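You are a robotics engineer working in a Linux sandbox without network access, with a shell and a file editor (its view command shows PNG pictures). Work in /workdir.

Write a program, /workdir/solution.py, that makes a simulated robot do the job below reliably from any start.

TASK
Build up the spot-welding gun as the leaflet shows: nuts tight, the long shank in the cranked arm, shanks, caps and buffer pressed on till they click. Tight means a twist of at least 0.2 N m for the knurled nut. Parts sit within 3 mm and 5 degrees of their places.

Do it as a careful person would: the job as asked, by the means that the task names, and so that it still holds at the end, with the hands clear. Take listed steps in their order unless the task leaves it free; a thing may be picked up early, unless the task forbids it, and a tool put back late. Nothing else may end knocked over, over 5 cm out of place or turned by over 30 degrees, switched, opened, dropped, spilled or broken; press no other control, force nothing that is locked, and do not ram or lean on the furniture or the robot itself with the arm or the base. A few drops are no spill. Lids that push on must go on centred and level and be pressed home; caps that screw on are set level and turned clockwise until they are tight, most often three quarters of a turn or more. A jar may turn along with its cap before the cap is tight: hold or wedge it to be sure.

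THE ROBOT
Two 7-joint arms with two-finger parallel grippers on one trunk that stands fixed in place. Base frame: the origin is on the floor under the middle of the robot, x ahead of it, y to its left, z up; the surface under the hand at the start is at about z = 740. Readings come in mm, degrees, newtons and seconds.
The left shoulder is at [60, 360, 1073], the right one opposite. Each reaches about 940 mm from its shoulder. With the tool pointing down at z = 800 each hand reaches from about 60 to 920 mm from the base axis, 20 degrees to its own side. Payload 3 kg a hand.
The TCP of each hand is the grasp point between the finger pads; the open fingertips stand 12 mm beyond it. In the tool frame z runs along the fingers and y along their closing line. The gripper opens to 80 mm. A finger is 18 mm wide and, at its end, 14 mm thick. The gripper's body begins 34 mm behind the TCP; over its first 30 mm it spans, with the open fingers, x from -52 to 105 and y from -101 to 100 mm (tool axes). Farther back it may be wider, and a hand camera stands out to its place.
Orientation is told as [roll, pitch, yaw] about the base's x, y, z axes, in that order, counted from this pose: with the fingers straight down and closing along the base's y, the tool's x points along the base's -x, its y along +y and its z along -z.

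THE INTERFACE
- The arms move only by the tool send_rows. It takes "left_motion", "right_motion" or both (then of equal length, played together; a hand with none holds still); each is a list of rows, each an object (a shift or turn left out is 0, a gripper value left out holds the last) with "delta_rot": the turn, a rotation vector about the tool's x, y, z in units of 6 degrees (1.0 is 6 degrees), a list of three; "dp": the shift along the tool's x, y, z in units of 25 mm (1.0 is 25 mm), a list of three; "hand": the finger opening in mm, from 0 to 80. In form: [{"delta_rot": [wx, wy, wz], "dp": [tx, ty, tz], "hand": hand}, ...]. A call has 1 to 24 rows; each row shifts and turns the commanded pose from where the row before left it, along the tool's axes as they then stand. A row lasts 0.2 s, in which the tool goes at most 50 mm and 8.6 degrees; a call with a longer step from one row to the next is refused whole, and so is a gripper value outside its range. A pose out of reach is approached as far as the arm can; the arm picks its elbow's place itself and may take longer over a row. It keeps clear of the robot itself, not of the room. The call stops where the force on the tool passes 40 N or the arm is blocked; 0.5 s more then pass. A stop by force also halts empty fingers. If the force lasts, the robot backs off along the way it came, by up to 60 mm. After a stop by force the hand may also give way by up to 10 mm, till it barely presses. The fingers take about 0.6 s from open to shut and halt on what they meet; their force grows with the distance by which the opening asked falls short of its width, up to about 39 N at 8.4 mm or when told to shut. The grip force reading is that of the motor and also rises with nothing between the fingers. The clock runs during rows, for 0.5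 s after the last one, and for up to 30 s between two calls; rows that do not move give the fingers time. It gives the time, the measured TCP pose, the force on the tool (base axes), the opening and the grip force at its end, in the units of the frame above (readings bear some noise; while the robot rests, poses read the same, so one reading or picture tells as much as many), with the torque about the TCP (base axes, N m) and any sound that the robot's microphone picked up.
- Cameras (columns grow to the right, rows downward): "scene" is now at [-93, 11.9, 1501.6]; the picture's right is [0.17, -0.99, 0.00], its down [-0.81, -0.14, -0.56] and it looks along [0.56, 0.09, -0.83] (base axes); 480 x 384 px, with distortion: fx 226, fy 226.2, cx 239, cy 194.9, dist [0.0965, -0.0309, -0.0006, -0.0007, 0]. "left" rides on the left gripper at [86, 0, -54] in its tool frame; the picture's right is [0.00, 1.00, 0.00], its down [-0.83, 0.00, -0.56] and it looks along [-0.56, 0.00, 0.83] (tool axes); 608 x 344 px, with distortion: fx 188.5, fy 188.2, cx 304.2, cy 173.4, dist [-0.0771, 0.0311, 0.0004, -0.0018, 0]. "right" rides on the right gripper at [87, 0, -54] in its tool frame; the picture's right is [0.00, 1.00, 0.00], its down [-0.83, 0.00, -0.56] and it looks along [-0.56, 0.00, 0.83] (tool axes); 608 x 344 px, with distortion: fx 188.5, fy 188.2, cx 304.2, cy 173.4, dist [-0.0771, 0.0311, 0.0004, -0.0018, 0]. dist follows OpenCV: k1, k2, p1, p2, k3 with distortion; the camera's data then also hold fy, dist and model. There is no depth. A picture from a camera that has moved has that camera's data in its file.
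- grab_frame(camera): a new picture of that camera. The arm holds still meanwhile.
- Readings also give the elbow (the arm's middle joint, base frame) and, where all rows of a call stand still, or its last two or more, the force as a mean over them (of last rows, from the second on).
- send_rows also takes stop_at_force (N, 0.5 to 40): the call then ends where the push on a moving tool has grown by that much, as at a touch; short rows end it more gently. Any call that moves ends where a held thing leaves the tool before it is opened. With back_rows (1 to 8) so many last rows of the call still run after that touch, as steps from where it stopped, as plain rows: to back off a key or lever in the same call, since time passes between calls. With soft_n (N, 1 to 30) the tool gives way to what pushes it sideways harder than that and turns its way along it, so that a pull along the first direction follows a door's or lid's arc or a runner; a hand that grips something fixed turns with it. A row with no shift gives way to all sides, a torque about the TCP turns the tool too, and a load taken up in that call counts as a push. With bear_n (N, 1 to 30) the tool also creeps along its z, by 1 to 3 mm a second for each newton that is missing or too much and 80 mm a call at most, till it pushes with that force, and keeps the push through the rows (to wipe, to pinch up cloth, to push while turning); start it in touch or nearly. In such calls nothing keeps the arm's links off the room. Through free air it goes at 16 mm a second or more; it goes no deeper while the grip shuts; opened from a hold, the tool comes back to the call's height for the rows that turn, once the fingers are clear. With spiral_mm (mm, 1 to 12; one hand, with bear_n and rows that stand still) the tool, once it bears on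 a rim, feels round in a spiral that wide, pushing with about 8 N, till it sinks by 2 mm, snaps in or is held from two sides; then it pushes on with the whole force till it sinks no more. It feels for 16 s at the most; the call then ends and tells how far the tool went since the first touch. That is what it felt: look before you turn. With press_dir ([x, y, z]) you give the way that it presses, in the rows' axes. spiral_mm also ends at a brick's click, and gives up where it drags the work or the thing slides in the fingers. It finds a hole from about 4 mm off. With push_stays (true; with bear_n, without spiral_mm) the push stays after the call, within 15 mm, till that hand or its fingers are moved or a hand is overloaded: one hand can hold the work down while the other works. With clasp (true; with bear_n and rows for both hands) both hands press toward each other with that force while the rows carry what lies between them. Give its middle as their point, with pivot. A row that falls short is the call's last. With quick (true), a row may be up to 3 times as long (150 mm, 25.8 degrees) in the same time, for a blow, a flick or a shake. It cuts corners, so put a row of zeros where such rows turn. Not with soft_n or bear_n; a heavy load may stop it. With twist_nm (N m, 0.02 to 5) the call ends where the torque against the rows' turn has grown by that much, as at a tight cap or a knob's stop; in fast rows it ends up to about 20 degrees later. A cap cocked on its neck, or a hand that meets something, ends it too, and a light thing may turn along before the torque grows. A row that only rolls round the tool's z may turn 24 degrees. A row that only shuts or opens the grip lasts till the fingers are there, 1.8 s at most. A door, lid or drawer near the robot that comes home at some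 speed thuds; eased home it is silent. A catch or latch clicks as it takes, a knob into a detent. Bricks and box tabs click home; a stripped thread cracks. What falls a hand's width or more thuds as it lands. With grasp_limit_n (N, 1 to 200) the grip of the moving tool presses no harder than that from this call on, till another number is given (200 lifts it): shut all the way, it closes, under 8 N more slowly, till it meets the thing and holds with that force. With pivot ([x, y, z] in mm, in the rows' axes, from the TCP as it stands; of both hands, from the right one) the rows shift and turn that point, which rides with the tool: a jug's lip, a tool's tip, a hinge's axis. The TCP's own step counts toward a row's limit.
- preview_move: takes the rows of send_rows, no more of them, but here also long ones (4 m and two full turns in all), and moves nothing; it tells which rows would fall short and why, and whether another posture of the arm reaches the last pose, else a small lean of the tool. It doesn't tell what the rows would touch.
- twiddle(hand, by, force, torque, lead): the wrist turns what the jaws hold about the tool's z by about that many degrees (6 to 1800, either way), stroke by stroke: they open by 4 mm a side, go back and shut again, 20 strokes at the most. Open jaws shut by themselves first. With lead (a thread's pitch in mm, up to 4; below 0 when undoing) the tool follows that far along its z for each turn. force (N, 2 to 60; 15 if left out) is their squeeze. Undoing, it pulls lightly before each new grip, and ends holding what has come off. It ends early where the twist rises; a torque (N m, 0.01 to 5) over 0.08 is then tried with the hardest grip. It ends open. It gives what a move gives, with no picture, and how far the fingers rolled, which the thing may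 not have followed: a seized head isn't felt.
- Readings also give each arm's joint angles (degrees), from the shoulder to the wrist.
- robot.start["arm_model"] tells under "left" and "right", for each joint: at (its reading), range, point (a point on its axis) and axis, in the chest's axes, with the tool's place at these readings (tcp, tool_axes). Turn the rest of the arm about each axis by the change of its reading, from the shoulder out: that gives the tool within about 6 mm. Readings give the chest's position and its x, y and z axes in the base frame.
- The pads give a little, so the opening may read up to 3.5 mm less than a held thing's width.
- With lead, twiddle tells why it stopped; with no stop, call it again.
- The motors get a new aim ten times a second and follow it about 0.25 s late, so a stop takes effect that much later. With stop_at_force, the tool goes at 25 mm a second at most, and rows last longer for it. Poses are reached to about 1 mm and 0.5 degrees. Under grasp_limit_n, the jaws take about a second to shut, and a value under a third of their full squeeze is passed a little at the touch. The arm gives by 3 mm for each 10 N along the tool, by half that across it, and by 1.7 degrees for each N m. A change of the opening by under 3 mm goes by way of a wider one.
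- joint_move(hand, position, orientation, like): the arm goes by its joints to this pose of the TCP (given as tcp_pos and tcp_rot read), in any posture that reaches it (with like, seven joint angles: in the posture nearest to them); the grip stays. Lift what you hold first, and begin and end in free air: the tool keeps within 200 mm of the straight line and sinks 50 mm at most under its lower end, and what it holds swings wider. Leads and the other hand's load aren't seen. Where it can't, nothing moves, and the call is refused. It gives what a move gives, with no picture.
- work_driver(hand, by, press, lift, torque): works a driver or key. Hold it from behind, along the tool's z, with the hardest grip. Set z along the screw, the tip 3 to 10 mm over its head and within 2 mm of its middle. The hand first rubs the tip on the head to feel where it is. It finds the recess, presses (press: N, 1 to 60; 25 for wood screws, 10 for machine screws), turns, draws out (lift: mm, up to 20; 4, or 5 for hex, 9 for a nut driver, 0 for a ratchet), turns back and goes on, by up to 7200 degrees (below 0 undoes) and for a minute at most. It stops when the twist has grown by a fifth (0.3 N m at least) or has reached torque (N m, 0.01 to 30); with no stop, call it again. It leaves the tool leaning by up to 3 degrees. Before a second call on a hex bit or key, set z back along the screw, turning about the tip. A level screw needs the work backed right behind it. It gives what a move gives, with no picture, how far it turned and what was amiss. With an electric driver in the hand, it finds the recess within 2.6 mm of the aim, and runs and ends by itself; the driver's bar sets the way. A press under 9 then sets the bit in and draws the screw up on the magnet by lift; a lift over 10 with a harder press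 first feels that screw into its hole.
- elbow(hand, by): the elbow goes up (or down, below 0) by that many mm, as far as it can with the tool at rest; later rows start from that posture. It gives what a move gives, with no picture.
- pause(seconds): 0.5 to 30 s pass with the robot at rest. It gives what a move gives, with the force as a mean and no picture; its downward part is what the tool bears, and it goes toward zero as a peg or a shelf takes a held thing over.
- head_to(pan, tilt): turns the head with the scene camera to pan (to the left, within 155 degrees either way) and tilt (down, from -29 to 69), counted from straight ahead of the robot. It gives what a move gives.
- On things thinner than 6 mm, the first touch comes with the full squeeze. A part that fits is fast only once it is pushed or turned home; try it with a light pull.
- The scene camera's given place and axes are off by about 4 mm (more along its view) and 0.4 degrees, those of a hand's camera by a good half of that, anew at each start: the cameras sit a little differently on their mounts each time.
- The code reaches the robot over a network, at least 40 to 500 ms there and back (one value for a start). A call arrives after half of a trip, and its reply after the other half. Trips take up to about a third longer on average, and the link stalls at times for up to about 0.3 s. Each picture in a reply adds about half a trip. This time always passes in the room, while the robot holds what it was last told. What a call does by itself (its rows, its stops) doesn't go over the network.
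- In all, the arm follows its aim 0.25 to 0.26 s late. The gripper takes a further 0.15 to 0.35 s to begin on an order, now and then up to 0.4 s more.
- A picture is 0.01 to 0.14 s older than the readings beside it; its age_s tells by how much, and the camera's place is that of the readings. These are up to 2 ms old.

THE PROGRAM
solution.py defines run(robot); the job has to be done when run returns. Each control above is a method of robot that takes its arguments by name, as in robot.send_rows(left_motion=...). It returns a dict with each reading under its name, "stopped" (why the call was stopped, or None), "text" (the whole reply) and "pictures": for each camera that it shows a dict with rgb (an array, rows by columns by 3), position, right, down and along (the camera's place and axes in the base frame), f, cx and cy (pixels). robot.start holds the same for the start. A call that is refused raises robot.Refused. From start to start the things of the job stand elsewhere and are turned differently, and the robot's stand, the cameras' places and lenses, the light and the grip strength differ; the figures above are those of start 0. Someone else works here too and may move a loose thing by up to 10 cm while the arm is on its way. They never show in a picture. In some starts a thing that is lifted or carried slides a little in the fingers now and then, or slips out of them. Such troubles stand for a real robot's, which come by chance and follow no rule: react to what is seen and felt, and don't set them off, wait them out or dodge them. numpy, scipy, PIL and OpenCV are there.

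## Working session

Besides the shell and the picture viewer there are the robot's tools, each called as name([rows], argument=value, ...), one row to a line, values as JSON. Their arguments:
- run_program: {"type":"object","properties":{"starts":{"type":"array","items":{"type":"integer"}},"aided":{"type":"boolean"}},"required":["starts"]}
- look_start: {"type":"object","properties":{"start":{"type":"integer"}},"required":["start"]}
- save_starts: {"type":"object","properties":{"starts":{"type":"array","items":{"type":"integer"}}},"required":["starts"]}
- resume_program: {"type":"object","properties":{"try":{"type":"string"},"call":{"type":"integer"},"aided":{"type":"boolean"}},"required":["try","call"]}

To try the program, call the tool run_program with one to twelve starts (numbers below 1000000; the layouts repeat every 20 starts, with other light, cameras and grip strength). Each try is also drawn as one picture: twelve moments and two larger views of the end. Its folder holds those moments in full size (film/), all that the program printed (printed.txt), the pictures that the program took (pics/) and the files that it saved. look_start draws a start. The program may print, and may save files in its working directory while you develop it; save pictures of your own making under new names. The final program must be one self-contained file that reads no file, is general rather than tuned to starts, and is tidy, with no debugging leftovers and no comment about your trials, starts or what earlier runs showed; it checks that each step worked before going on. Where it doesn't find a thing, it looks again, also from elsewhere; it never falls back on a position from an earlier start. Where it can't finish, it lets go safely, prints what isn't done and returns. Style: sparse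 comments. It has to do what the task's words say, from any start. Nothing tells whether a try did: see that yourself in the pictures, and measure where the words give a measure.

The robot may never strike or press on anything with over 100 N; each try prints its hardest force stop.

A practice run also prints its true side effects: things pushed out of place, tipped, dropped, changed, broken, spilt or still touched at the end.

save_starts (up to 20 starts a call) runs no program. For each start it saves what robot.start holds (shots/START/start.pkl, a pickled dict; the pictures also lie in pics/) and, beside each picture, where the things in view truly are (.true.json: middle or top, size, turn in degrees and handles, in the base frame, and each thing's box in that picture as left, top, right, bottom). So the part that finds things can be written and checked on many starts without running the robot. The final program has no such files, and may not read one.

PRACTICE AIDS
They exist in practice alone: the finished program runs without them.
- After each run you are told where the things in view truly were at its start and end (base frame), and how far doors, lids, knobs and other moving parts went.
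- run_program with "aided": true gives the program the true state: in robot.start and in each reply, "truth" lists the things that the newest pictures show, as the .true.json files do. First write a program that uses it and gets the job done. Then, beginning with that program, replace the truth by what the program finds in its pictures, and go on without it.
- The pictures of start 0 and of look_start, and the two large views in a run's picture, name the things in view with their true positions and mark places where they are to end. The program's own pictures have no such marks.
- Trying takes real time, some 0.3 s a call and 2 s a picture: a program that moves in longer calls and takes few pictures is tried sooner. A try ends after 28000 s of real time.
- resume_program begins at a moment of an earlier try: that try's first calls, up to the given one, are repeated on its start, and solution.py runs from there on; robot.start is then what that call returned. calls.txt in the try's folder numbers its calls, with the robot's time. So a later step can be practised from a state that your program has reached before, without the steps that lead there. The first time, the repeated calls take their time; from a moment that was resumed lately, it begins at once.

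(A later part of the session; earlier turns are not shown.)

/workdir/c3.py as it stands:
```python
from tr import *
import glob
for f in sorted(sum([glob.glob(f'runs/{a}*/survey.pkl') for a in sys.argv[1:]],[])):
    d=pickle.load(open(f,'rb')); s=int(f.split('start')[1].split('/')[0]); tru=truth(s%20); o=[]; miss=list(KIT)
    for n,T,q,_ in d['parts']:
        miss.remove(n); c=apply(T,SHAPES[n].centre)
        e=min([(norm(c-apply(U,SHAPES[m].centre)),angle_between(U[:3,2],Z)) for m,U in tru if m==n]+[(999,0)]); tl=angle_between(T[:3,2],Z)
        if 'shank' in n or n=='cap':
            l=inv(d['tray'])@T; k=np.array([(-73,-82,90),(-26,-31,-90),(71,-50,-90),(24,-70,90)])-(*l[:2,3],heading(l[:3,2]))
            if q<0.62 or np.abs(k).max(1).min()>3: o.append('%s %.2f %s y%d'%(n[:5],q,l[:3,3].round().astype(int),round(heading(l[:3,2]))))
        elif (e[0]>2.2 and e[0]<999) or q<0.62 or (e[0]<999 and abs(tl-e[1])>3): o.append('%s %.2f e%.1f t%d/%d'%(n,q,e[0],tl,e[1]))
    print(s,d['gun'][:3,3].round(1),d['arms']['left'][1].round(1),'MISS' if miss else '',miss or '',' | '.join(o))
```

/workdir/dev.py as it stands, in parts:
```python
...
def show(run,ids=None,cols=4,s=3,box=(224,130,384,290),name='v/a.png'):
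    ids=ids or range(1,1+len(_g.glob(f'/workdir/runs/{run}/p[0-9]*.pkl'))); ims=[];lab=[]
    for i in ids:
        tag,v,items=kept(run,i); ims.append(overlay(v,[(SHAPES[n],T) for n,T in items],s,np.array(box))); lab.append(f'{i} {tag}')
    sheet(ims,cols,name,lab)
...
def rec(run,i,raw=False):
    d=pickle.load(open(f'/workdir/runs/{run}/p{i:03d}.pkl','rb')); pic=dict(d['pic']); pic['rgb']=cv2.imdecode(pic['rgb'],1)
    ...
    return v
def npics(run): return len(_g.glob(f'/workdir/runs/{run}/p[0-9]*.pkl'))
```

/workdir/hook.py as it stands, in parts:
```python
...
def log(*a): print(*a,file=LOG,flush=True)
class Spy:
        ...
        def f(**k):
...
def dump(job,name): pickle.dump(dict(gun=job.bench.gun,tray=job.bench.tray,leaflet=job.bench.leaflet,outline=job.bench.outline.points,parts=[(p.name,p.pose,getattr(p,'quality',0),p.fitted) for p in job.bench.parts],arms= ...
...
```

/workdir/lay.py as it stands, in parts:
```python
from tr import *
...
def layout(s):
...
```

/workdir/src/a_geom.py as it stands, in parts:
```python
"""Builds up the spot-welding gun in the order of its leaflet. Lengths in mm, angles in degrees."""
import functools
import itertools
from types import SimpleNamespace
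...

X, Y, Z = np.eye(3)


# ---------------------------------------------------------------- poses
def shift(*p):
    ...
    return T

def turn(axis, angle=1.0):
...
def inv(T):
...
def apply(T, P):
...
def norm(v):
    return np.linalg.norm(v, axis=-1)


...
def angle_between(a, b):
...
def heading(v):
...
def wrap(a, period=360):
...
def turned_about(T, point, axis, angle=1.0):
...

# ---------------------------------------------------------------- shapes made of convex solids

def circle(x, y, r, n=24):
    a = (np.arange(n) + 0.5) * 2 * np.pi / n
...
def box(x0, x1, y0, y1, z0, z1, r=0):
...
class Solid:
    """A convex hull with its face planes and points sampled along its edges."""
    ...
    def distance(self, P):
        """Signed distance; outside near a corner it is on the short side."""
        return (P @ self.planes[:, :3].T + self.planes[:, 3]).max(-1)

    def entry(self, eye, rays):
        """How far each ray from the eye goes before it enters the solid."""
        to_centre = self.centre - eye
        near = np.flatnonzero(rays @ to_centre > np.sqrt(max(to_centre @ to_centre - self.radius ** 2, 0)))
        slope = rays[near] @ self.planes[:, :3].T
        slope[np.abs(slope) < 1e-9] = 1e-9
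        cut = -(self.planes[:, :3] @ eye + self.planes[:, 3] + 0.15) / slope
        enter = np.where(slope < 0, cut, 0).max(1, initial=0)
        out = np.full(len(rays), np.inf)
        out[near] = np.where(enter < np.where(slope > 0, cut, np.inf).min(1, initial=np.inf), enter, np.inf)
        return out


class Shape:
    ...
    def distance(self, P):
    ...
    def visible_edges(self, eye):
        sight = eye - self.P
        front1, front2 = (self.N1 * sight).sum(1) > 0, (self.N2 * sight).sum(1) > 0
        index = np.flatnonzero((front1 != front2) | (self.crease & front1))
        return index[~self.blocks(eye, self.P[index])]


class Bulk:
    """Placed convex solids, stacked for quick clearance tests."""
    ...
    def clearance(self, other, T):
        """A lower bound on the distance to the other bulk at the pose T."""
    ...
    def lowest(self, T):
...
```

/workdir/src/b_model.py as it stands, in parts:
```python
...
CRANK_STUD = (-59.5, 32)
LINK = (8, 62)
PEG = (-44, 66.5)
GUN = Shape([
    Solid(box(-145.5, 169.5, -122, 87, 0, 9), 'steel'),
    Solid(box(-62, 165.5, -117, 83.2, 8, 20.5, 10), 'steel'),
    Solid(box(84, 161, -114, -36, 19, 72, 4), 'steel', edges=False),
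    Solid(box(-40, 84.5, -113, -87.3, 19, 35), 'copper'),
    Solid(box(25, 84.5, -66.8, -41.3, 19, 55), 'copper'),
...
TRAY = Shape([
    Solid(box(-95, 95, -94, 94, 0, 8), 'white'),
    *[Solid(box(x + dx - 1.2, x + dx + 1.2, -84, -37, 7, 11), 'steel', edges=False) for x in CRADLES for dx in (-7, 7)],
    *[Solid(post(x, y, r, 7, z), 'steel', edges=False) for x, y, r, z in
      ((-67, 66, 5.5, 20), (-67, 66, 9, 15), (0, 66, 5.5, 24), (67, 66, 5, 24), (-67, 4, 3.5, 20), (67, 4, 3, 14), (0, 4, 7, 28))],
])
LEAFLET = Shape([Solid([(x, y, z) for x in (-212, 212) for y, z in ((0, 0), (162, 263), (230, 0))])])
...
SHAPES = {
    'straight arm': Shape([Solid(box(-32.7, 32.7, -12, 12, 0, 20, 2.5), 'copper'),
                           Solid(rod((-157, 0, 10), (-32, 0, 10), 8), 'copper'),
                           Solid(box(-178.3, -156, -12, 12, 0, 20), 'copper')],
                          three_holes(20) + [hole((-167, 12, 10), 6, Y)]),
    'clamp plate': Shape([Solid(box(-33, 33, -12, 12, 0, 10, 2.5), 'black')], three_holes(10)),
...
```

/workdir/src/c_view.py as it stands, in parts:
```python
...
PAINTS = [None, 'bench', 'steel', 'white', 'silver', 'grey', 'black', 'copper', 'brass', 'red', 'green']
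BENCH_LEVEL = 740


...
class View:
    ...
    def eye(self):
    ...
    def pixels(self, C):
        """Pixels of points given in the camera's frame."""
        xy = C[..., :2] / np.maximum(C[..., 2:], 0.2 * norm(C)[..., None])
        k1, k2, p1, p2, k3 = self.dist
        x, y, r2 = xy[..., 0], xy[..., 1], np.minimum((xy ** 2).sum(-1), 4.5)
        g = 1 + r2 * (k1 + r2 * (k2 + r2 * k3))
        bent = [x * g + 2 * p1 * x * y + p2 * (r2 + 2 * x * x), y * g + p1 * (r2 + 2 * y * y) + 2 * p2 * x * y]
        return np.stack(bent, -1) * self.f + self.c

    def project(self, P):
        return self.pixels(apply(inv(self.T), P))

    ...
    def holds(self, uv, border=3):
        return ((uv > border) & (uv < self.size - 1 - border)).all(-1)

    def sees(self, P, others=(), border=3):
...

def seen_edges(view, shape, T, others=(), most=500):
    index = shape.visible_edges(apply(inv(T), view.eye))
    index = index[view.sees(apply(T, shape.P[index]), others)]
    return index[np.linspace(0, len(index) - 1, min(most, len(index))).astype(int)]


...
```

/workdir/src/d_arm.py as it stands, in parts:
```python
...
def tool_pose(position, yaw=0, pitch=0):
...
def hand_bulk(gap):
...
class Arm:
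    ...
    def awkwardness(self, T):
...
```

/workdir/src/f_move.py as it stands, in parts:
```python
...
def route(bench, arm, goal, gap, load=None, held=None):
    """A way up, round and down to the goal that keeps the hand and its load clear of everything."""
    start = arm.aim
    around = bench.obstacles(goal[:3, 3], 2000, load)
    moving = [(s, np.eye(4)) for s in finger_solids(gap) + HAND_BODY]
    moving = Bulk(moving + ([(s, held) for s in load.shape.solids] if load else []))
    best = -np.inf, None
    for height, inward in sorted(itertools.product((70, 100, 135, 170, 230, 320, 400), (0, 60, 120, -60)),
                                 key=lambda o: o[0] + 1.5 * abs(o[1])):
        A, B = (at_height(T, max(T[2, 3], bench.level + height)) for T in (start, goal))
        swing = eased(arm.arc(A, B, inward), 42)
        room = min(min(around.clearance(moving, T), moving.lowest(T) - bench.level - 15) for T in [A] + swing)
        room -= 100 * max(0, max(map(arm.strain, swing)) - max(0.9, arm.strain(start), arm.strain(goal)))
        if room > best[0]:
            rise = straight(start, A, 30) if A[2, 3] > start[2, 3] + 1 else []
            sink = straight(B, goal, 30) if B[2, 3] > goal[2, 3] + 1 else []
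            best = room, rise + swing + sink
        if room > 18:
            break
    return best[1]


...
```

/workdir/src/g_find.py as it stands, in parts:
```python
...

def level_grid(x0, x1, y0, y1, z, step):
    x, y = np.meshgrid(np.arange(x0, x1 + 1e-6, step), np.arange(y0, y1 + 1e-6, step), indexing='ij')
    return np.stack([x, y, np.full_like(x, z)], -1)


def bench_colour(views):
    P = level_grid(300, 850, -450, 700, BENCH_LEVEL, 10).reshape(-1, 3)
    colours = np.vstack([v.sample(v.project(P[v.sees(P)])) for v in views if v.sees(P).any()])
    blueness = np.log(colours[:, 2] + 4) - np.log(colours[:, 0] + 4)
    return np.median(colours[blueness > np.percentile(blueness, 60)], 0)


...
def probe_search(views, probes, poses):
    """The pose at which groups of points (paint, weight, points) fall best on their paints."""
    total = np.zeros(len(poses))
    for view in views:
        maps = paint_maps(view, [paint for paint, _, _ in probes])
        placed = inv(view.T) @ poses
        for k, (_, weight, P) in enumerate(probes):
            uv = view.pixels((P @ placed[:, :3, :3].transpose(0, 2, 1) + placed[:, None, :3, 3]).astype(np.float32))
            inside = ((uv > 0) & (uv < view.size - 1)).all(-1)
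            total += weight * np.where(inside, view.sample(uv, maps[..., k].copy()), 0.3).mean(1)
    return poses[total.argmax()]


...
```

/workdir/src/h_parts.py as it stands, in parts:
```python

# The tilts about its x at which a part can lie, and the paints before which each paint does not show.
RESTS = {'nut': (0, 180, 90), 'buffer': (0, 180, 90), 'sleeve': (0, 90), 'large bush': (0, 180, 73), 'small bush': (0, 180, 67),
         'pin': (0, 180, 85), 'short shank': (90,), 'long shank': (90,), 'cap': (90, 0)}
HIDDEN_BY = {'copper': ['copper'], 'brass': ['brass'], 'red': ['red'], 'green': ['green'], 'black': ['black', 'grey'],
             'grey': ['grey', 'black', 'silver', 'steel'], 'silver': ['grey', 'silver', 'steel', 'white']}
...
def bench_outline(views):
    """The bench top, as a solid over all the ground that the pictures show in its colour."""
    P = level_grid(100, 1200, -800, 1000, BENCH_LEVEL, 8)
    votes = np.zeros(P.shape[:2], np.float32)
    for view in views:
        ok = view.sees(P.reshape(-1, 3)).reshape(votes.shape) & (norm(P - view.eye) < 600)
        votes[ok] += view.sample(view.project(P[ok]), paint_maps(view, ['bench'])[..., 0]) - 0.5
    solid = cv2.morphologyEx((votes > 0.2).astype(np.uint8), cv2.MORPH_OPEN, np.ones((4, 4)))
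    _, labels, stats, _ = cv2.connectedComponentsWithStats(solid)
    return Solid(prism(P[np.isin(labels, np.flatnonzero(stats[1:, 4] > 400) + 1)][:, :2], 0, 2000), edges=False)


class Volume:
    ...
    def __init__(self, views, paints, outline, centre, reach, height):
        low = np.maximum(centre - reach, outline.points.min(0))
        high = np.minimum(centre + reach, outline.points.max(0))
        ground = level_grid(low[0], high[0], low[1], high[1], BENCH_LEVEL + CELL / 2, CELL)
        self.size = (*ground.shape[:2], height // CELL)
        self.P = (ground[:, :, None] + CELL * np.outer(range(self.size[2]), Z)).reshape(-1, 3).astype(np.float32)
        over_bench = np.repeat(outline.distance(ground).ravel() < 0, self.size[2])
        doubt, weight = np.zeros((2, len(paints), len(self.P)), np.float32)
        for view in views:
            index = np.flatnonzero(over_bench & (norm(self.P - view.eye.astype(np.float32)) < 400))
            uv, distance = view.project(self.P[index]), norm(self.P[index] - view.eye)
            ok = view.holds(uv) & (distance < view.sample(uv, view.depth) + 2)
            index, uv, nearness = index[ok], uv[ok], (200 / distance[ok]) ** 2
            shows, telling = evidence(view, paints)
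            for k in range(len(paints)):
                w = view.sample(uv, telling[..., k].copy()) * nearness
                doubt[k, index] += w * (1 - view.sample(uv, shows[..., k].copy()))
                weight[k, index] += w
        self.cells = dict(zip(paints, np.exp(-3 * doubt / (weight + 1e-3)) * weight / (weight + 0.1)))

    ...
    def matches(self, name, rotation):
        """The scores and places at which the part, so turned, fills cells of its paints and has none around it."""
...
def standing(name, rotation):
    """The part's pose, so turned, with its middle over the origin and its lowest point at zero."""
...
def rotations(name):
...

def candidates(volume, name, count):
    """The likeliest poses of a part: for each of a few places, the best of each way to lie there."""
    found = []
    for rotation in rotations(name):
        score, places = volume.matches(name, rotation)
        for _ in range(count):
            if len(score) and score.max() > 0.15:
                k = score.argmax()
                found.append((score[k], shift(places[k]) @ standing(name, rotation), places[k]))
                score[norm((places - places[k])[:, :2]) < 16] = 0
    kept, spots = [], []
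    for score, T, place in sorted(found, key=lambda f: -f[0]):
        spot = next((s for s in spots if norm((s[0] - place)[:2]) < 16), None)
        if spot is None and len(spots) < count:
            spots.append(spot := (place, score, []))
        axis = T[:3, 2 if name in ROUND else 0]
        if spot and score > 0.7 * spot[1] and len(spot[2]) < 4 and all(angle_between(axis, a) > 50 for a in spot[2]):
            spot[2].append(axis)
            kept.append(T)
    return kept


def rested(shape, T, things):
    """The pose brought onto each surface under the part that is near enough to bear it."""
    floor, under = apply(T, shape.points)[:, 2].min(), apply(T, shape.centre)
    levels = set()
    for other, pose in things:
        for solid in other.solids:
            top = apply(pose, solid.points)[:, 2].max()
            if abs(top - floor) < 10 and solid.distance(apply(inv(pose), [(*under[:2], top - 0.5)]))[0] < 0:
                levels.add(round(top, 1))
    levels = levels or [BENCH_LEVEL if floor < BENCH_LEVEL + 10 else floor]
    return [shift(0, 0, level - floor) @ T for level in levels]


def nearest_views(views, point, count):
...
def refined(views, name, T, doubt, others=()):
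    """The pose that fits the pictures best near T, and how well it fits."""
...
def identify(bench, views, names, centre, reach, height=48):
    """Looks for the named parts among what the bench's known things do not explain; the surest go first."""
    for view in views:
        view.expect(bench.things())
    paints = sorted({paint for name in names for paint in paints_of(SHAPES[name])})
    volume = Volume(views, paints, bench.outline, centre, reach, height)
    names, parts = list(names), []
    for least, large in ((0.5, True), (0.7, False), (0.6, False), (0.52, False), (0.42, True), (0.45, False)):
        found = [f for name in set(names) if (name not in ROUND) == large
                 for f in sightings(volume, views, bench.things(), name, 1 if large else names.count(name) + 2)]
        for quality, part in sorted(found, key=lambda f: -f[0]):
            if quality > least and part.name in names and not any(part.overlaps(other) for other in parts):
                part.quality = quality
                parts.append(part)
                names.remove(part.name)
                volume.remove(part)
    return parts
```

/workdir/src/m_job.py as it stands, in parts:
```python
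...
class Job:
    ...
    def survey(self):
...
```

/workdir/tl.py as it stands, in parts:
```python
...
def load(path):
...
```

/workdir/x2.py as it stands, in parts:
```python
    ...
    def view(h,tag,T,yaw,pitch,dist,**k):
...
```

```bash
cd /workdir && sed -i 's/inside = cells\[(own < 0) \&/inside = cells[(own < 0.5) \&/' src/h_parts.py && cat > replay.py <<'E'
"replays the survey of a recorded try through the present code"
from tr import *
import glob,dev
class Rep:
    Refused=Exception
    def __init__(s,run):
        s.run=run; s.k=int(run.split('start')[1]); s.start=pickle.load(open(f'shots/{s.k%20}/start.pkl','rb')); s.i=0
    def send_rows(s,**k): return {**s.start,'stopped':None}
    def elbow(s,**k): return s.send_rows()
    def grab_frame(s,camera): return {'pictures':{'scene':pickle.load(open(glob.glob(f'runs/{s.run}/scene*.pkl')[0],'rb'))}}
def tour(self,arm,looks):
    r=self.robot; out=[]
    for i in range(1,min(npics(r.run),r.n)+1):
        d=pickle.load(open(f'runs/{r.run}/p{i:03d}.pkl','rb'))
        if d['arm']==arm.name: v=rec(r.run,i); v.arm=arm; out.append(v)
    return out
Job.tour=tour
for run in sys.argv[1:]:
    r=Rep(run); r.n=20; j=Job(r); j.survey(); b=j.bench
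    pickle.dump(dict(gun=b.gun,tray=b.tray,leaflet=b.leaflet,outline=b.outline.points,parts=[(p.name,p.pose,getattr(p,'quality',0),p.fitted) for p in b.parts],arms={a.name:(a.mount,a.bias,a.balance) for a in j.arms}),open(f'runs/{run}/survey.pkl','wb'))
E
export OMP_NUM_THREADS=1; time (ls runs | grep -E '^(009|010)' | xargs -P2 -n1 python replay.py); python c3.py 009 010
```

```text
0 [495.4  90.4 739.9] [-0.3  1.2 -0.1]   buffer 0.56 e0.5 t89/0 | nut 0.51 e6.0 t89/0
2 [546.1  39.3 739.9] [-0.3 -1.2  0.1]   nut 0.59 e5.9 t89/0 | small bush 0.55 e1.1 t67/0 | buffer 0.53 e0.5 t89/0
5 [546.4 189.7 740. ] [-0.5 -0.9  0.2]   buffer 0.55 e0.4 t89/0 | nut 0.50 e6.8 t89/0
7 [746.7 240.4 739.7] [ 1.1 -0.4 -0. ]   nut 0.55 e5.4 t89/0 | buffer 0.54 e1.4 t89/0 | nut 0.52 e5.6 t89/0 | nut 0.51 e6.5 t89/0
1 [645.8 189.5 740.3] [-0.9 -1.  -0. ] MISS ['large bush'] nut 0.60 e6.3 t89/0 | nut 0.57 e5.9 t89/0 | buffer 0.53 e0.4 t89/0
10 [647.  240.3 740.4] [ 1.4 -0.6  0. ]   buffer 0.45 e1.3 t89/0
11 [495.4 139.4 739.5] [-1.2  0.6 -0.1]   nut 0.54 e5.8 t89/0
3 [545.2 140.1 740.1] [-0.5  1.3  0.2] MISS ['small bush'] buffer 0.52 e0.4 t89/0
4 [495.5  89.8 740. ] [-1.1 -0.1  0.1]   buffer 0.57 e1.6 t89/0 | nut 0.52 e6.1 t89/0 | straight arm 0.46 e3.7 t0/0 | cap 0.62 [ 25 -70  16] y91 | small bush 0.51 e1.1 t67/0 | nut 0.51 e5.5 t89/0
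6 [546.9  89.8 739.7] [1.5 0.3 0. ]   straight arm 0.87 e2.5 t0/0 | buffer 0.58 e0.7 t89/0 | nut 0.52 e6.5 t89/0
8 [646.7 189.2 740. ] [ 0.3 -1.5  0. ]   straight arm 0.65 e3.4 t0/0 | cap 0.60 [ 24 -70  16] y89 | buffer 0.57 e0.6 t89/0 | nut 0.52 e6.3 t89/0 | cap 0.46 [ 71 -68  16] y88
9 [546.7  90.2 739.5] [ 1.4 -0.6 -0. ]   small bush 0.85 e1.8 t0/5 | nut 0.54 e5.4 t89/0 | buffer 0.53 e0.9 t89/0
real	5m38.318s
user	10m51.386s
sys	0m7.381s
```

```bash
cd /workdir && python - <<'E'
p='src/h_parts.py'; s=open(p).read()
old=s[s.index("def candidates("):s.index("def rested")]
new='''def candidates(volume, name, count):
    """The likeliest poses of a part: for each of a few places, the best of each way to lie there."""
    found = []
    for rotation in rotations(name):
        score, places = volume.matches(name, rotation)
        for _ in range(count):
            if len(score) and score.max() > 0.15:
                k = score.argmax()
                found.append((score[k], rotation, places[k]))
                score[norm((places - places[k])[:, :2]) < 18] = 0
    found.sort(key=lambda f: -f[0])
    for _ in range(count):
        here = [f for f in found if norm((f[2] - found[0][2])[:2]) < 18]
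        found = found and [f for f in found if norm((f[2] - found[0][2])[:2]) >= 18]
        taken = []
        for score, (tilt, yaw), place in here:
            alike = [y for t, y in taken if t == tilt]
            if score > here[0][0] - 0.3 and len(alike) < 2 and all(abs(wrap(y - yaw)) > 70 for y in alike):
                taken.append((tilt, yaw))
                yield shift(place) @ standing(name, (tilt, yaw))


'''
s=s.replace(old,new)
s=s.replace('''                part.quality = quality
''','''                part.pose, part.quality = refined(nearest_views(views, part.centre, 7), part.name, part.pose, 3)
''')
open(p,'w').write(s)
E
export OMP_NUM_THREADS=1; python -m cProfile -o prof.out replay.py 010_start1 & python replay.py 010_start3; wait;  python c3.py 010_start1/ 010_start3; python c3.py 010 | grep -E '^(1|3) '; python -c "
import pstats;pstats.Stats('prof.out').sort_stats('cumtime').print_stats(32)" | grep -E 'src|cv2|method|total' | cut -c1-130
```

```text
3 [545.2 140.1 740.1] [-0.5  1.3  0.2]   buffer 0.59 e0.9 t0/0
1 [645.8 189.5 740.3] [-0.9 -1.  -0. ]   
3 [545.2 140.1 740.1] [-0.5  1.3  0.2]   buffer 0.59 e0.9 t0/0
    389/1    0.016    0.000   60.421   60.421 {built-in method builtins.exec}
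        1    0.003    0.003   57.111   57.111 /workdir/src/m_job.py:46(survey)
        1    0.003    0.003   44.681   44.681 /workdir/src/h_parts.py:194(identify)
       17    0.008    0.000   27.039    1.591 /workdir/src/h_parts.py:183(sightings)
      150    0.679    0.005   23.507    0.157 /workdir/src/c_view.py:125(align)
      147    0.008    0.000   21.882    0.149 /workdir/src/h_parts.py:174(refined)
      148    0.010    0.000   18.013    0.122 /workdir/src/c_view.py:157(fit)
    30536    6.049    0.000    9.812    0.000 /workdir/src/c_view.py:38(pixels)
     3510    0.251    0.000    9.365    0.003 /workdir/src/c_view.py:119(seen_edges)
      138    0.120    0.001    8.641    0.063 /workdir/src/h_parts.py:109(candidates)
   203640    8.449    0.000    8.449    0.000 {method 'reduce' of 'numpy.ufunc' objects}
     3449    0.845    0.000    8.250    0.002 /workdir/src/c_view.py:107(find_edges)
      502    1.298    0.003    8.186    0.016 /workdir/src/h_parts.py:64(matches)
        1    1.546    1.546    8.028    8.028 /workdir/src/h_parts.py:38(__init__)
     3449    1.584    0.000    7.211    0.002 /workdir/src/c_view.py:96(edge_profiles)
     2924    0.819    0.000    7.013    0.002 /workdir/src/c_view.py:142(misfit)
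    15316    0.110    0.000    6.188    0.000 /workdir/src/c_view.py:47(project)
     5012    3.576    0.001    5.864    0.001 /workdir/src/a_geom.py:150(distance)
    16760    3.878    0.000    5.642    0.000 /workdir/src/a_geom.py:154(entry)
        2    0.000    0.000    5.552    2.776 /workdir/src/g_find.py:91(calibrate)
     3937    0.272    0.000    5.473    0.001 /workdir/src/a_geom.py:188(blocks)
     6532    0.494    0.000    5.316    0.001 /workdir/src/c_view.py:84(sees)
     3510    0.590    0.000    5.213    0.001 /workdir/src/a_geom.py:192(visible_edges)
      463    0.343    0.001    5.181    0.011 /workdir/src/h_parts.py:86(template)
      718    3.641    0.005    4.958    0.007 /workdir/src/g_find.py:24(paint_maps)
    73586    0.345    0.000    4.795    0.000 /workdir/src/a_geom.py:47(norm)
        9    0.625    0.069    4.189    0.465 /workdir/src/g_find.py:41(probe_search)
      650    0.054    0.000    3.934    0.006 /workdir/src/h_parts.py:16(evidence)
    16920    0.337    0.000    3.741    0.000 /workdir/src/c_view.py:73(sample)
```

```bash
cd /workdir && python - <<'E'
p='src/a_geom.py'; s=open(p).read()
s=s.replace("    return np.linalg.norm(v, axis=-1)\n","    return np.sqrt(np.einsum('...i,...i', v, v))\n")
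s=s.replace("        return (P @ self.planes[:, :3].T + self.planes[:, 3]).max(-1)\n","        return (self.planes[:, :3] @ np.reshape(P, (-1, 3)).T + self.planes[:, 3:]).max(0)\n")
old=s[s.index("        slope = rays[near]"):s.index("        return out\n\n\nclass Shape")]
new='''        slope = self.planes[:, :3] @ rays[near].T + 1e-12
        cut = -(self.planes[:, :3] @ eye + self.planes[:, 3] + 0.15)[:, None] / slope
        enter, leave = np.where(slope < 0, cut, 0).max(0), np.where(slope > 0, cut, np.inf).min(0)
        out = np.full(len(rays), np.inf)
        out[near] = np.where(enter < leave, enter, np.inf)
'''
s=s.replace(old,new)
s=s.replace("front1, front2 = (self.N1 * sight).sum(1) > 0, (self.N2 * sight).sum(1) > 0","front1, front2 = (np.einsum('ij,ij->i', N, sight) > 0 for N in (self.N1, self.N2))")
open(p,'w').write(s)
p='src/c_view.py'; s=open(p).read()
old=s[s.index("        xy = C[..., :2]"):s.index("    def project")]
new='''        depth = np.maximum(C[..., 2], 0.2 * norm(C))
        k1, k2, p1, p2, k3 = self.dist.tolist()
        x, y = C[..., 0] / depth, C[..., 1] / depth
        r2 = np.minimum(x * x + y * y, 4.5)
        g = 1 + r2 * (k1 + r2 * (k2 + r2 * k3)) + 2 * (p1 * y + p2 * x)
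        return np.stack([(x * g + p2 * r2) * self.f[0] + self.c[0], (y * g + p1 * r2) * self.f[1] + self.c[1]], -1)

'''
s=s.replace(old,new)
s=s.replace("        return ((uv > border) & (uv < self.size - 1 - border)).all(-1)\n","        inside = (uv > border) & (uv < self.size - 1 - border)\n        return inside[..., 0] & inside[..., 1]\n")
s=s.replace("others=(), most=500","others=(), most=350")
open(p,'w').write(s)
p='src/g_find.py'; s=open(p).read()
s=s.replace("            inside = ((uv > 0) & (uv < view.size - 1)).all(-1)\n","").replace("np.where(inside, view.sample","np.where(view.holds(uv), view.sample")
open(p,'w').write(s)
p='src/h_parts.py'; s=open(p).read()
s=s.replace("outline.distance(ground).ravel()","outline.distance(ground)")
open(p,'w').write(s)
E
export OMP_NUM_THREADS=1; (time (ls runs | grep -E '^(009|010)' | xargs -P2 -n1 python replay.py); python c3.py 009 010) > replay.out 2>&1 &
```

```text
(no output)
```

```bash
cd /workdir && cat > src/e_plan.py <<'E'


# ---------------------------------------------------------------- the bench and the ways to take hold of things

def at(x, y, z, yaw=0):
    return shift(x, y, z) @ turn(Z, yaw)


def across(angle):
    return turn(Z, angle)[:3, 0]


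# Where a part is pinched: the point, the closing line (None on a round part), the width there,
# how far the fingertips may go past the point, and a cost for the less handy ones.
HOLDS = {
    'straight arm': [((x, 0, 10), Y, 16, 7, abs(x + 65) / 20) for x in (-65, -50, -80, -95)],
    'clamp plate': [((x, 0, 5), Y, 24, 4, abs(x) / 12) for x in (0, -12, 12, -22, 22)] + [((0, 0, 5), X, 66, 4, 2)],
    'nut': [((0, 0, 10), None, 25.2, 6, 0), ((0, 0, 11.5), None, 25.2, 3, 2)],
    'buffer': [((0, 0, 11), None, 18, 7, 0), ((0, 0, 13), None, 18, 4, 1.5), ((0, 0, 5), None, 18, 4, 3)],
    'washer': [((0, 0, 2.4), None, 34, 2, 0)],
    'sleeve': [((0, 0, 21), None, 19.6, 8, 0), ((0, 0, 25), None, 19.6, 4, 1.5)],
    'cranked arm': [((*s * across(151)[:2], 10), across(61), 37.4 - s / 8, 7, abs(s - 48) / 10) for s in (48, 41, 56)],
    'large bush': [((0, 0, 22), None, 30, 4, 0), ((0, 0, 5), None, 17.4, 4, 2)],
    'small bush': [((0, 0, 12), None, 20, 4, 0), ((0, 0, 2), None, 11.4, 3, 3)],
    'pin': [((0, 0, 33), None, 18, 4, 0)],
    'side plate': [((x, 0, 5), Y, 32, 4, abs(x) / 12) for x in (0, -12, 12, -24, 24)],
    'shunt': [((-87, 10.3, 7), across(46), 14, 5.5, 0), ((-76, 3.7, 7), across(70), 14, 5.5, 0.5),
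              ((-94, 20.7, 7), across(22), 14, 5.5, 0.5)],
    'short shank': [((0, 0, 27), None, 16, 4, 0)],
    'long shank': [((0, 0, 33), None, 16, 4, 0)],
    'cap': [((0, 0, 8), None, 16, 4, 0)],
}
ROUND = {name for name, holds in HOLDS.items() if holds[0][1] is None}
TWO_WAY = {'clamp plate', 'side plate'}
# The tilts at which a part can lie, the handiest first.
RESTS = {'nut': (0, 90, 180), 'buffer': (0, 90, 180), 'sleeve': (0, 90), 'large bush': (0, 73, 180), 'small bush': (0, 67, 180),
         'pin': (0, 85, 180), 'short shank': (90,), 'long shank': (90,), 'cap': (90, 0, 180)}
# How far over its seat a part may be let go.
DROPS = {'washer': (0, 8, 14), 'sleeve': (0, 6), 'large bush': (3,), 'small bush': (3,), 'pin': (1,)}
PITCHES = (0, 10, -10, 18, -18, 25, -25, 32, -31, 39, -36, 45, 52)


class Part:
    def __init__(self, name, pose):
        self.name, self.shape, self.pose = name, SHAPES[name], pose
        self.fitted = False

    @property
    def centre(self):
        return apply(self.pose, self.shape.centre)

    @property
    def floor(self):
        return apply(self.pose, self.shape.points)[:, 2].min()

    @property
    def lying(self):
        return self.name in ROUND and abs(self.pose[2, 2]) < 0.8

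    def overlaps(self, other):
        return any(b.shape.distance(apply(inv(b.pose) @ a.pose, [s.centre for s in a.shape.solids])).min() < 2
                   for a, b in ((self, other), (other, self)))


@functools.cache
def part_bulk(name):
    return Bulk([(s, np.eye(4)) for s in SHAPES[name].solids])


class Bench:
    def __init__(self, gun, tray, leaflet):
        self.gun, self.tray, self.leaflet = gun, tray, leaflet
        self.outline, self.parts = None, []

    def things(self, without=None):
        fixed = [(GUN, self.gun), (TRAY, self.tray), (LEAFLET, self.leaflet)]
        return fixed + [(p.shape, p.pose) for p in self.parts if p is not without]

    def obstacles(self, near, reach, without=None, above=0):
        """The solids within reach of a point that stand higher than a level."""
        placed = [(s, T) for shape, T in self.things(without) for s in shape.solids
                  if norm(apply(T, s.centre) - near) < reach + s.radius and apply(T, s.points)[:, 2].max() > above]
        return Bulk(placed or [(LEAFLET.solids[0], self.leaflet)])

    def margin(self, part, T):
        """How far inside the bench's edges the part would be."""
        return -self.outline.distance(apply(T, part.shape.points)).max()

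    @contextlib.contextmanager
    def supposing(self, part, pose):
        before, part.pose = part.pose, pose
        yield
        part.pose = before


def spun_to(pose, direction):
    """The pose of a round part, turned about its own axis till its y lies toward the direction."""
    return pose @ turn(Z, heading(direction @ pose[:3, :3]) - 90)


def on_bench(shape, T, level=BENCH_LEVEL):
    return shift(0, 0, level - apply(T, shape.points)[:, 2].min()) @ T


def crowding(clearance, least=1.0):
    return np.inf if clearance < least else 4 * (max(0, 9 - clearance) / 8) ** 2


def effort(arm, T):
    strain = arm.strain(T)
    return np.inf if strain > 1 else 3 * strain ** 2


def cheapest(options, count=None):
    return sorted((o for o in options if o[0] < np.inf), key=lambda o: o[0])[:count]


class Grip:
    """One way to take a part: the tool's pose, the opening on the way in, and the part's pose in the tool."""

    def __init__(self, arm, part, pose, tool, width, cost):
        self.arm, self.part, self.tool, self.width, self.cost = arm, part, tool, width, cost
        self.held = inv(tool) @ (spun_to(pose, tool[:3, 1]) if part.name in ROUND else pose)
        self.key = arm.name, (self.held * (20, 20, 20, 0.5)).round().astype(int).tobytes()
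        self.opening = None


def grip_poses(part, pose, point, closing):
    """The tool's poses with its fingers on either side of the point, and the cost of their lean."""
    axis = pose[:3, 2]
    if closing is not None:
        yaws = heading(pose[:3, :3] @ closing) + np.array([-90, 90])
    else:
        yaws = heading(axis) + np.array([0, 180]) if part.lying else range(0, 360, 15)
    for yaw, pitch, roll in itertools.product(yaws, PITCHES, (0, 8, -8, 16, -16) if part.lying else (0,)):
        yield turned_about(tool_pose(point, yaw, pitch), point, axis, roll), (pitch / 28) ** 2 + 0.3 * (pitch < 0) + abs(roll) / 8


def grips(arms, part):
    poses, floor = [part.pose], part.floor
    if part.name == 'sleeve' and part.lying:
        poses.append(turned_about(part.pose, part.centre, Z, 180))
    for pose, (point, closing, width, past, cost) in itertools.product(poses, HOLDS[part.name]):
        for tool, lean in grip_poses(part, pose, apply(pose, point), closing):
            corner = 9 * abs(tool[2, 0]) + (width / 2 + 18) * abs(tool[2, 1])
            depth = min(past, (tool[2, 3] - floor - 0.7 - corner) / -tool[2, 2])
            if depth > (2 if part.lying else -1):
                tool = tool @ shift(0, 0, depth - 12)
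                for arm in arms:
                    total = cost + lean + (past - depth) / 4 + effort(arm, tool) + arm.awkwardness(tool)
                    if total < np.inf:
                        yield Grip(arm, part, pose, tool, width, total)


def room_cost(around, floor, tool, width, slack):
    """The cost of the hand's nearness to other things, and the widest of the openings that is safe there."""
    best = np.inf, width + slack[-1]
    if hand_bulk(None).lowest(tool) > floor + 3:
        for extra in slack:
            cost = crowding(around.clearance(hand_bulk(round(width + extra)), tool)) + (slack[0] - extra) / 6
            best = min(best, (cost, width + extra))
            if cost < 0.5:
                break
    return best


def grip_room(around, grip):
    part = grip.part
    if part.name in ROUND and hand_bulk(round(grip.width + 2)).clearance(part_bulk(part.name), grip.held) < 0.3:
        return np.inf
    cost, grip.opening = room_cost(around, part.floor, grip.tool, grip.width, (14, 9, 5))
    return cost


def free_grips(bench, arms, part):
    """The grips that have room, with their costs, roughly the best first."""
    around = bench.obstacles(part.centre, 260, part, part.floor + 1)
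    for grip in sorted(grips(arms, part), key=lambda g: g.cost):
        cost = grip.cost + grip_room(around, grip)
        if cost < np.inf:
            yield cost, grip


def best_way_in(grip, held, target, around):
    """The cost of bringing the held part to its place, the part's pose there, and how far over it to let go."""
    name, options, best = grip.part.name, [], (np.inf, None, 0)
    for spin in range(0, 360, 15) if name in ROUND else (0, 180) if name in TWO_WAY else (0,):
        tool = target @ turn(Z, spin) @ inv(held)
        lean = angle_between(tool[:3, 2], -Z)
        if lean < 70 and abs(tool[2, 1]) < 0.55:
            options.append((effort(grip.arm, tool) + (lean / 40) ** 2 + 6 * abs(tool[2, 1]) + grip.arm.awkwardness(tool), tool))
    for (cost, tool), drop in itertools.product(cheapest(options), DROPS.get(name, (0,))):
        if cost + drop / 8 < best[0]:
            cost += drop / 8 + room_cost(around, BENCH_LEVEL, shift(0, 0, drop + 2) @ tool, grip.width, (7,))[0] / 2
            if cost < best[0]:
                best = cost, tool @ held, drop
    return best


def plan_direct(bench, arms, part, target, bound=np.inf):
    """The cost of the best grip that both lifts the part and brings it to the target, and that grip."""
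    here = bench.obstacles(part.centre, 260, part, part.floor + 1)
    there = bench.obstacles(target[:3, 3], 330, part)
    ways, best = {}, (bound, None)
    for grip in sorted(grips(arms, part), key=lambda g: g.cost):
        if grip.cost >= best[0]:
            break
        if grip.key not in ways:
            ways[grip.key] = best_way_in(grip, grip.held, target, there)[0]
        if grip.cost + ways[grip.key] < best[0]:
            best = min(best, (grip.cost + ways[grip.key] + grip_room(here, grip), grip), key=lambda o: o[0])
    return best if best[1] else (np.inf, None)


def set_downs(name, width, held):
    """How the held part can be set on the bench: the cost, its pose when let go, and the pose it comes to rest in."""
    shape, options = SHAPES[name], []
    for rank, rest in enumerate(RESTS.get(name, (0,))[:2]):
        leeway = 0 if name not in ROUND or (name, rest) == ('pin', 0) else 32 if rest else 18
        for side, off in itertools.product((1, -1), range(-leeway, leeway + 1, 2)):
            T = on_bench(shape, turn(Y, side * (rest + off)) @ shift(-shape.centre))
            tool = T @ inv(held)
            body = hand_bulk(None).lowest(tool) - BENCH_LEVEL
            if body > 3.5 and hand_bulk(round(width + 8)).lowest(tool) > BENCH_LEVEL + 0.3:
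                cost = 9 * rank + (off / 12) ** 2 + crowding(body) / 2 + 2 * (1 + tool[2, 2])
                options.append((cost, T, on_bench(shape, turn(Y, side * rest) @ shift(-shape.centre))))
    return cheapest(options, 1)


def free_spots(bench, arms, part, near):
    P = level_grid(200, 900, -600, 800, BENCH_LEVEL + 4, 25).reshape(-1, 3)
    room = np.min([shape.distance(apply(inv(T), P)) for shape, T in bench.things(part)] + [-bench.outline.distance(P)], 0)
    need = min(part.shape.radius, 50) + 22
    options = [(sum(min(effort(arm, tool_pose(p)), 4) for arm in arms) + norm(p - near) / 250 + 4 * need / r, p)
               for p, r in zip(P, room) if r > need]
    spots = []
    for _, p in cheapest(options):
        if all(norm(p - q) > 45 for q in spots):
            spots.append(p)
    return [p * (1, 1, 0) for p in spots]


def best_set_down(bench, arms, grip, held, target, onward):
    """A free spot for the held part: the cost, its pose when let go and at rest. onward() rates the pose at rest."""
    part, options = grip.part, []
    around = bench.obstacles(target[:3, 3], 2000, part)
    for cost, T, rest in set_downs(part.name, grip.width, held):
        for rank, spot in enumerate(free_spots(bench, arms, part, target[:3, 3])):
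            placings = [at(*spot, yaw) for yaw in range(0, 360, 30)]
            placings = cheapest((effort(grip.arm, S @ T @ inv(held)) + grip.arm.awkwardness(S @ T @ inv(held)), S) for S in placings)
            roomy = [(c, S) for c, S in placings if bench.margin(part, S @ T) > 18 and around.clearance(part_bulk(part.name), S @ T) > 15
                     and around.clearance(hand_bulk(round(grip.width + 14)), S @ T @ inv(held)) > 8]
            for c, S in roomy[:1] if part.name in ROUND and rest[2, 2] > 0.9 else roomy[::3]:
                with bench.supposing(part, S @ rest):
                    options.append((cost + c + rank / 10 + onward(), S @ T, S @ rest))
            if len(cheapest(options)) >= 4 or len(options) > 24:
                break
    return min(options + [(np.inf, None, None)], key=lambda o: o[0])


def grip_cost(bench, arms, part):
    return min([cost for cost, _ in itertools.islice(free_grips(bench, arms, part), 6)] + [np.inf])


def onward_cost(bench, arms, part, target):
    return min(plan_direct(bench, arms, part, target, 12)[0], 9 + grip_cost(bench, arms, part))


def plan_relay(bench, arms, part, target):
    """The cost of the best grip for setting the part down the right way up and in easier reach, and that grip."""
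    seen, options = {}, []
    for cost, grip in free_grips(bench, arms, part):
        if grip.key not in seen:
            seen[grip.key] = set_downs(part.name, grip.width, grip.held)
        options += [(cost + way[0], cost, grip) for way in seen[grip.key]]
    for _, cost, grip in cheapest(options, 3):
        cost += best_set_down(bench, arms, grip, grip.held, target, lambda: onward_cost(bench, arms, part, target))[0]
        if cost < np.inf:
            return cost, grip
    return np.inf, None


def plan_drag(bench, arms, part, target):
    """For a part that lies too tight for the fingers: the cost, arm, tool pose and shift to slide it out by a fingertip."""
    around = bench.obstacles(part.centre, 420, part, part.floor + 1)
    point = apply(part.pose, HOLDS[part.name][0][0]) if part.name not in ROUND else part.centre
    top = 200 - min(s.entry(apply(inv(part.pose), point + (6, 0, 200)), -part.pose[2:3, :3])[0] for s in part.shape.solids) + point[2]
    presses = []
    for arm, yaw, pitch in itertools.product(arms, range(0, 360, 15), (0, 12, -12, 22, -22, 32)):
        tool = tool_pose((*point[:2], top + 9 * abs(np.sin(np.radians(pitch)))), yaw, pitch) @ shift(0, 0, -12)
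        cost = effort(arm, tool) + arm.awkwardness(tool) + (pitch / 20) ** 2
        if cost < np.inf:
            presses.append((cost + room_cost(around, part.floor, tool, 0, (2,))[0], arm, tool))
    ways = heading(part.pose[:3, 2]) + np.array([0, 180]) if part.lying else range(0, 360, 30)
    start, options = min(around.clearance(part_bulk(part.name), part.pose), 8), []
    for way in ways:
        usable = cheapest(presses, 25)
        for length in range(15, 211, 15):
            move = shift(length * across(way))
            usable = [(c, arm, tool) for c, arm, tool in usable
                      if arm.strain(move @ tool) < 1 and around.clearance(hand_bulk(2), move @ tool) > 1]
            room = around.clearance(part_bulk(part.name), move @ part.pose)
            if not usable or room < start - 1.5 or bench.margin(part, move @ part.pose) < 15:
                break
            if length % 30 == 0:
                with bench.supposing(part, move @ part.pose):
                    cost = grip_cost(bench, arms, part)
                options.append((usable[0][0] + cost + length / 60 + crowding(room / 2, -5), *usable[0][1:], move))
                if cost < 1.5:
                    break
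    return min(options + [(np.inf,)], key=lambda o: o[0])
E
python - <<'E'
import re
p='/workdir/src/a_geom.py'; s=open(p).read()
s=s.replace("import functools\n","import contextlib\nimport functools\n").replace("X, Y, Z = np.eye(3)\n","X, Y, Z = np.eye(3)\nBENCH_LEVEL = 740\n")
s=s.replace('''

# ---------------------------------------------------------------- shapes made''','''

def level_grid(x0, x1, y0, y1, z, step):
    x, y = np.meshgrid(np.arange(x0, x1 + 1e-6, step), np.arange(y0, y1 + 1e-6, step), indexing='ij')
    return np.stack([x, y, np.full_like(x, z)], -1)


# ---------------------------------------------------------------- shapes made''')
open(p,'w').write(s)
p='/workdir/src/c_view.py'; s=open(p).read(); s=s.replace("BENCH_LEVEL = 740\n",""); open(p,'w').write(s)
p='/workdir/src/g_find.py'; s=open(p).read(); s=s.replace(s[s.index("def level_grid"):s.index("def bench_colour")],""); open(p,'w').write(s)
p='/workdir/src/f_move.py'; s=open(p).read(); s=s.replace("bench.level","BENCH_LEVEL"); open(p,'w').write(s)
p='/workdir/src/h_parts.py'; s=open(p).read()
s=s.replace(s[s.index("# The tilts about its x"):s.index("HIDDEN_BY")],"# The paints in front of which each paint does not show.\n"); open(p,'w').write(s)
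E
cat replay.out
```

```text
(no output)
```

```bash
cd /workdir && cat > src/k_steps.py <<'E'


# ---------------------------------------------------------------- the leaflet's steps

# The part, what it sits on, its pose there, how far it slides on, and how it is made fast.
Step = collections.namedtuple('Step', 'name host seat slide fixing', defaults=[None])
STEPS = [
    Step('straight arm', 'gun', at(-6, -100, 35), 46),
    Step('clamp plate', 'gun', at(-6, -100, 55), 26),
    Step('nut', 'gun', at(-6, -100, 65), 16, 'screw'),
    Step('buffer', 'gun', at(*PEG, 34.5), 13, 'click'),
    Step('washer', 'gun', at(0, 0, 30), 56),
    Step('sleeve', 'gun', at(64, 0, 30), 56),
    Step('cranked arm', 'gun', at(0, 0, 35), 51),
    Step('large bush', 'gun', at(0, 0, 35), 51),
    Step('small bush', 'cranked arm', at(*LINK, 10), 10),
    Step('pin', 'cranked arm', at(*LINK, -4), 28),
    Step('side plate', 'gun', at(32, 0, 60), 26),
    Step('nut', 'gun', at(0, 0, 70), 16, 'screw'),
    Step('nut', 'gun', at(64, 0, 70), 16, 'screw'),
    Step('shunt', 'gun', at(38, -54, 55), 20),
    Step('nut', 'gun', at(38, -54, 59.2), 16, 'screw'),
    Step('nut', 'cranked arm', at(*CRANK_STUD, 24.2), 16, 'screw'),
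    Step('short shank', 'straight arm', shift(-167, -3.3, 10) @ turn(X, -90), 15.3, 'click'),
    Step('long shank', 'cranked arm', shift(-173, 39.3, 10) @ turn(X, 90), 15.3, 'click'),
    Step('cap', 'short shank', shift(0, 0, 29.9), 7.5, 'click'),
    Step('cap', 'long shank', shift(0, 0, 43.9), 7.5, 'click'),
]
KIT = [step.name for step in STEPS]


def host_pose(bench, step):
    return bench.gun if step.host == 'gun' else next(p.pose for p in bench.parts if p.fitted and p.name == step.host)


def choose(bench, arms, parts, target):
    """What to do next to bring one of the parts to the target: ('fit' or 'relay', grip), ('drag', part, ...) or None."""
    best = np.inf, None
    for part in sorted(parts, key=lambda p: -p.pose[2, 2] * 500 + norm(p.centre - target[:3, 3])):
        cost, grip = plan_direct(bench, arms, part, target, best[0] - 0.5)
        if grip:
            best = cost, ('fit', grip)
    for part in parts:
        if best[0] > 9:
            cost, grip = plan_relay(bench, arms, part, target)
            best = min(best, (cost + 4, ('relay', grip)), key=lambda o: o[0])
        if best[0] > 9 and (part.lying or part.name not in ROUND) and grip_cost(bench, arms, part) > 6:
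            cost, *drag = plan_drag(bench, arms, part, target)
            best = min(best, (cost + 6 + 9 * part.lying, ('drag', part, *drag)), key=lambda o: o[0])
    return best
E
sed -i 's/^import contextlib/import collections\nimport contextlib/' src/a_geom.py; sed -i '/^KIT = /d' src/m_job.py
cat > dry.py <<'E'
from lay import *
import glob
def bench_for(s):
    b,L,R=layout(s); gx,gy=b.gun[:2,3]
    f=glob.glob(f'runs/*_start{s}/survey.pkl')
    if f:
        d=pickle.load(open(f[-1],'rb'))
        if len(d['parts'])==20:
            b=Bench(d['gun'],d['tray'],d['leaflet']); b.parts=[Part(n,T) for n,T,_,_ in d['parts']]
    b.outline=Solid(box(gx-276,gx+430,gy-620,gy+660,0,2000),edges=False)
    return b,(L,R)
def desc(g): return '%s%d/%d'%(g.arm.name[0].upper(),np.degrees(np.arcsin(g.tool[2,0])),np.degrees(np.arcsin(g.tool[2,1])))
def dry(s,upto=20,loud=False):
    b,arms=bench_for(s); o=[]; t=time.time()
    for k,st in enumerate(STEPS[:upto]):
        target=host_pose(b,st)@st.seat
        for tries in range(5):
            ps=[p for p in b.parts if p.name==st.name and not p.fitted]; t1=time.time()
            c,a=choose(b,arms,ps,target); dt=time.time()-t1; slow=' %.0fs'%dt if dt>5 else ''
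            if a is None or c==np.inf: o.append(f'**{k} {st.name} FAIL**'); p=ps[0]; break
            if a[0]=='fit':
                p=a[1].part
                if c>6.5 or loud: o.append(f'{k} {st.name} {c:.1f} {desc(a[1])}{slow}')
                break
            if a[0]=='relay':
                g=a[1]; p=g.part; c2,T,rest=best_set_down(b,arms,g,g.held,target,lambda:onward_cost(b,arms,p,target)); p.pose=rest
                o.append(f'{k} {st.name} relay {c:.1f} {desc(g)} t{angle_between(T[:3,2],Z):.0f}{slow}')
            else:
                p=a[1]; p.pose=a[4]@p.pose; o.append(f'{k} {st.name} drag {c:.1f} {a[2].name[0]} {a[4][:2,3].round().astype(int).tolist()}{slow}')
        else: o.append('**LOOP**')
        p.pose=target; p.fitted=True
    print(s,'%.0fs'%(time.time()-t),' | '.join(o),flush=True); return b,arms
if __name__=='__main__':
    for s in sys.argv[1:]: dry(int(s))
E
sleep 100; cat replay.out
```

```text
Traceback (most recent call last):
  File "/workdir/replay.py", line 19, in <module>
    r=Rep(run); r.n=20; j=Job(r); j.survey(); b=j.bench
                                  ~~~~~~~~^^
  File "/workdir/src/m_job.py", line 67, in survey
    bench.parts = identify(bench, views, KIT, bench.gun[:3, 3], 800)
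                                         ^^^
NameError: name 'KIT' is not defined

real	4m18.990s
user	7m54.533s
sys	0m6.918s
0 [495.4  90.4 739.9] [-0.3  1.1 -0. ]   
2 [546.1  39.2 739.9] [-0.2 -1.2  0.1]   
5 [546.3 189.7 740. ] [-0.5 -0.8  0.2]   
7 [746.7 240.4 739.7] [ 1.2 -0.4 -0. ]   
1 [645.8 189.5 740.2] [-0.9 -1.1  0. ]   
10 [647.  240.1 740.3] [ 1.4 -0.8  0. ]   buffer 0.59 e1.6 t0/0
11 [495.4 139.4 739.6] [-1.2  0.5 -0. ]   
3 [545.2 140.  740.1] [-0.5  1.2  0.2]   buffer 0.59 e0.9 t0/0
4 [495.5  89.8 739.9] [-1.1 -0.2  0.1]   cranked arm 0.62 e1.4 t0/0 | cap 0.60 [ 25 -70  16] y91
6 [546.9  89.8 739.7] [1.5 0.3 0. ]   straight arm 0.87 e2.5 t0/0 | buffer 0.58 e0.7 t89/0 | nut 0.52 e6.5 t89/0
8 [646.7 189.2 740. ] [ 0.3 -1.5  0. ] MISS ['cap'] straight arm 0.77 e2.5 t0/0 | cranked arm 0.60 e1.2 t0/0 | cap 0.49 [ 71 -68  16] y91
9 [546.8  90.2 739.5] [ 1.5 -0.6 -0. ]   small bush 0.80 e1.6 t0/5 | cap 0.60 [ 24 -70  16] y90
```

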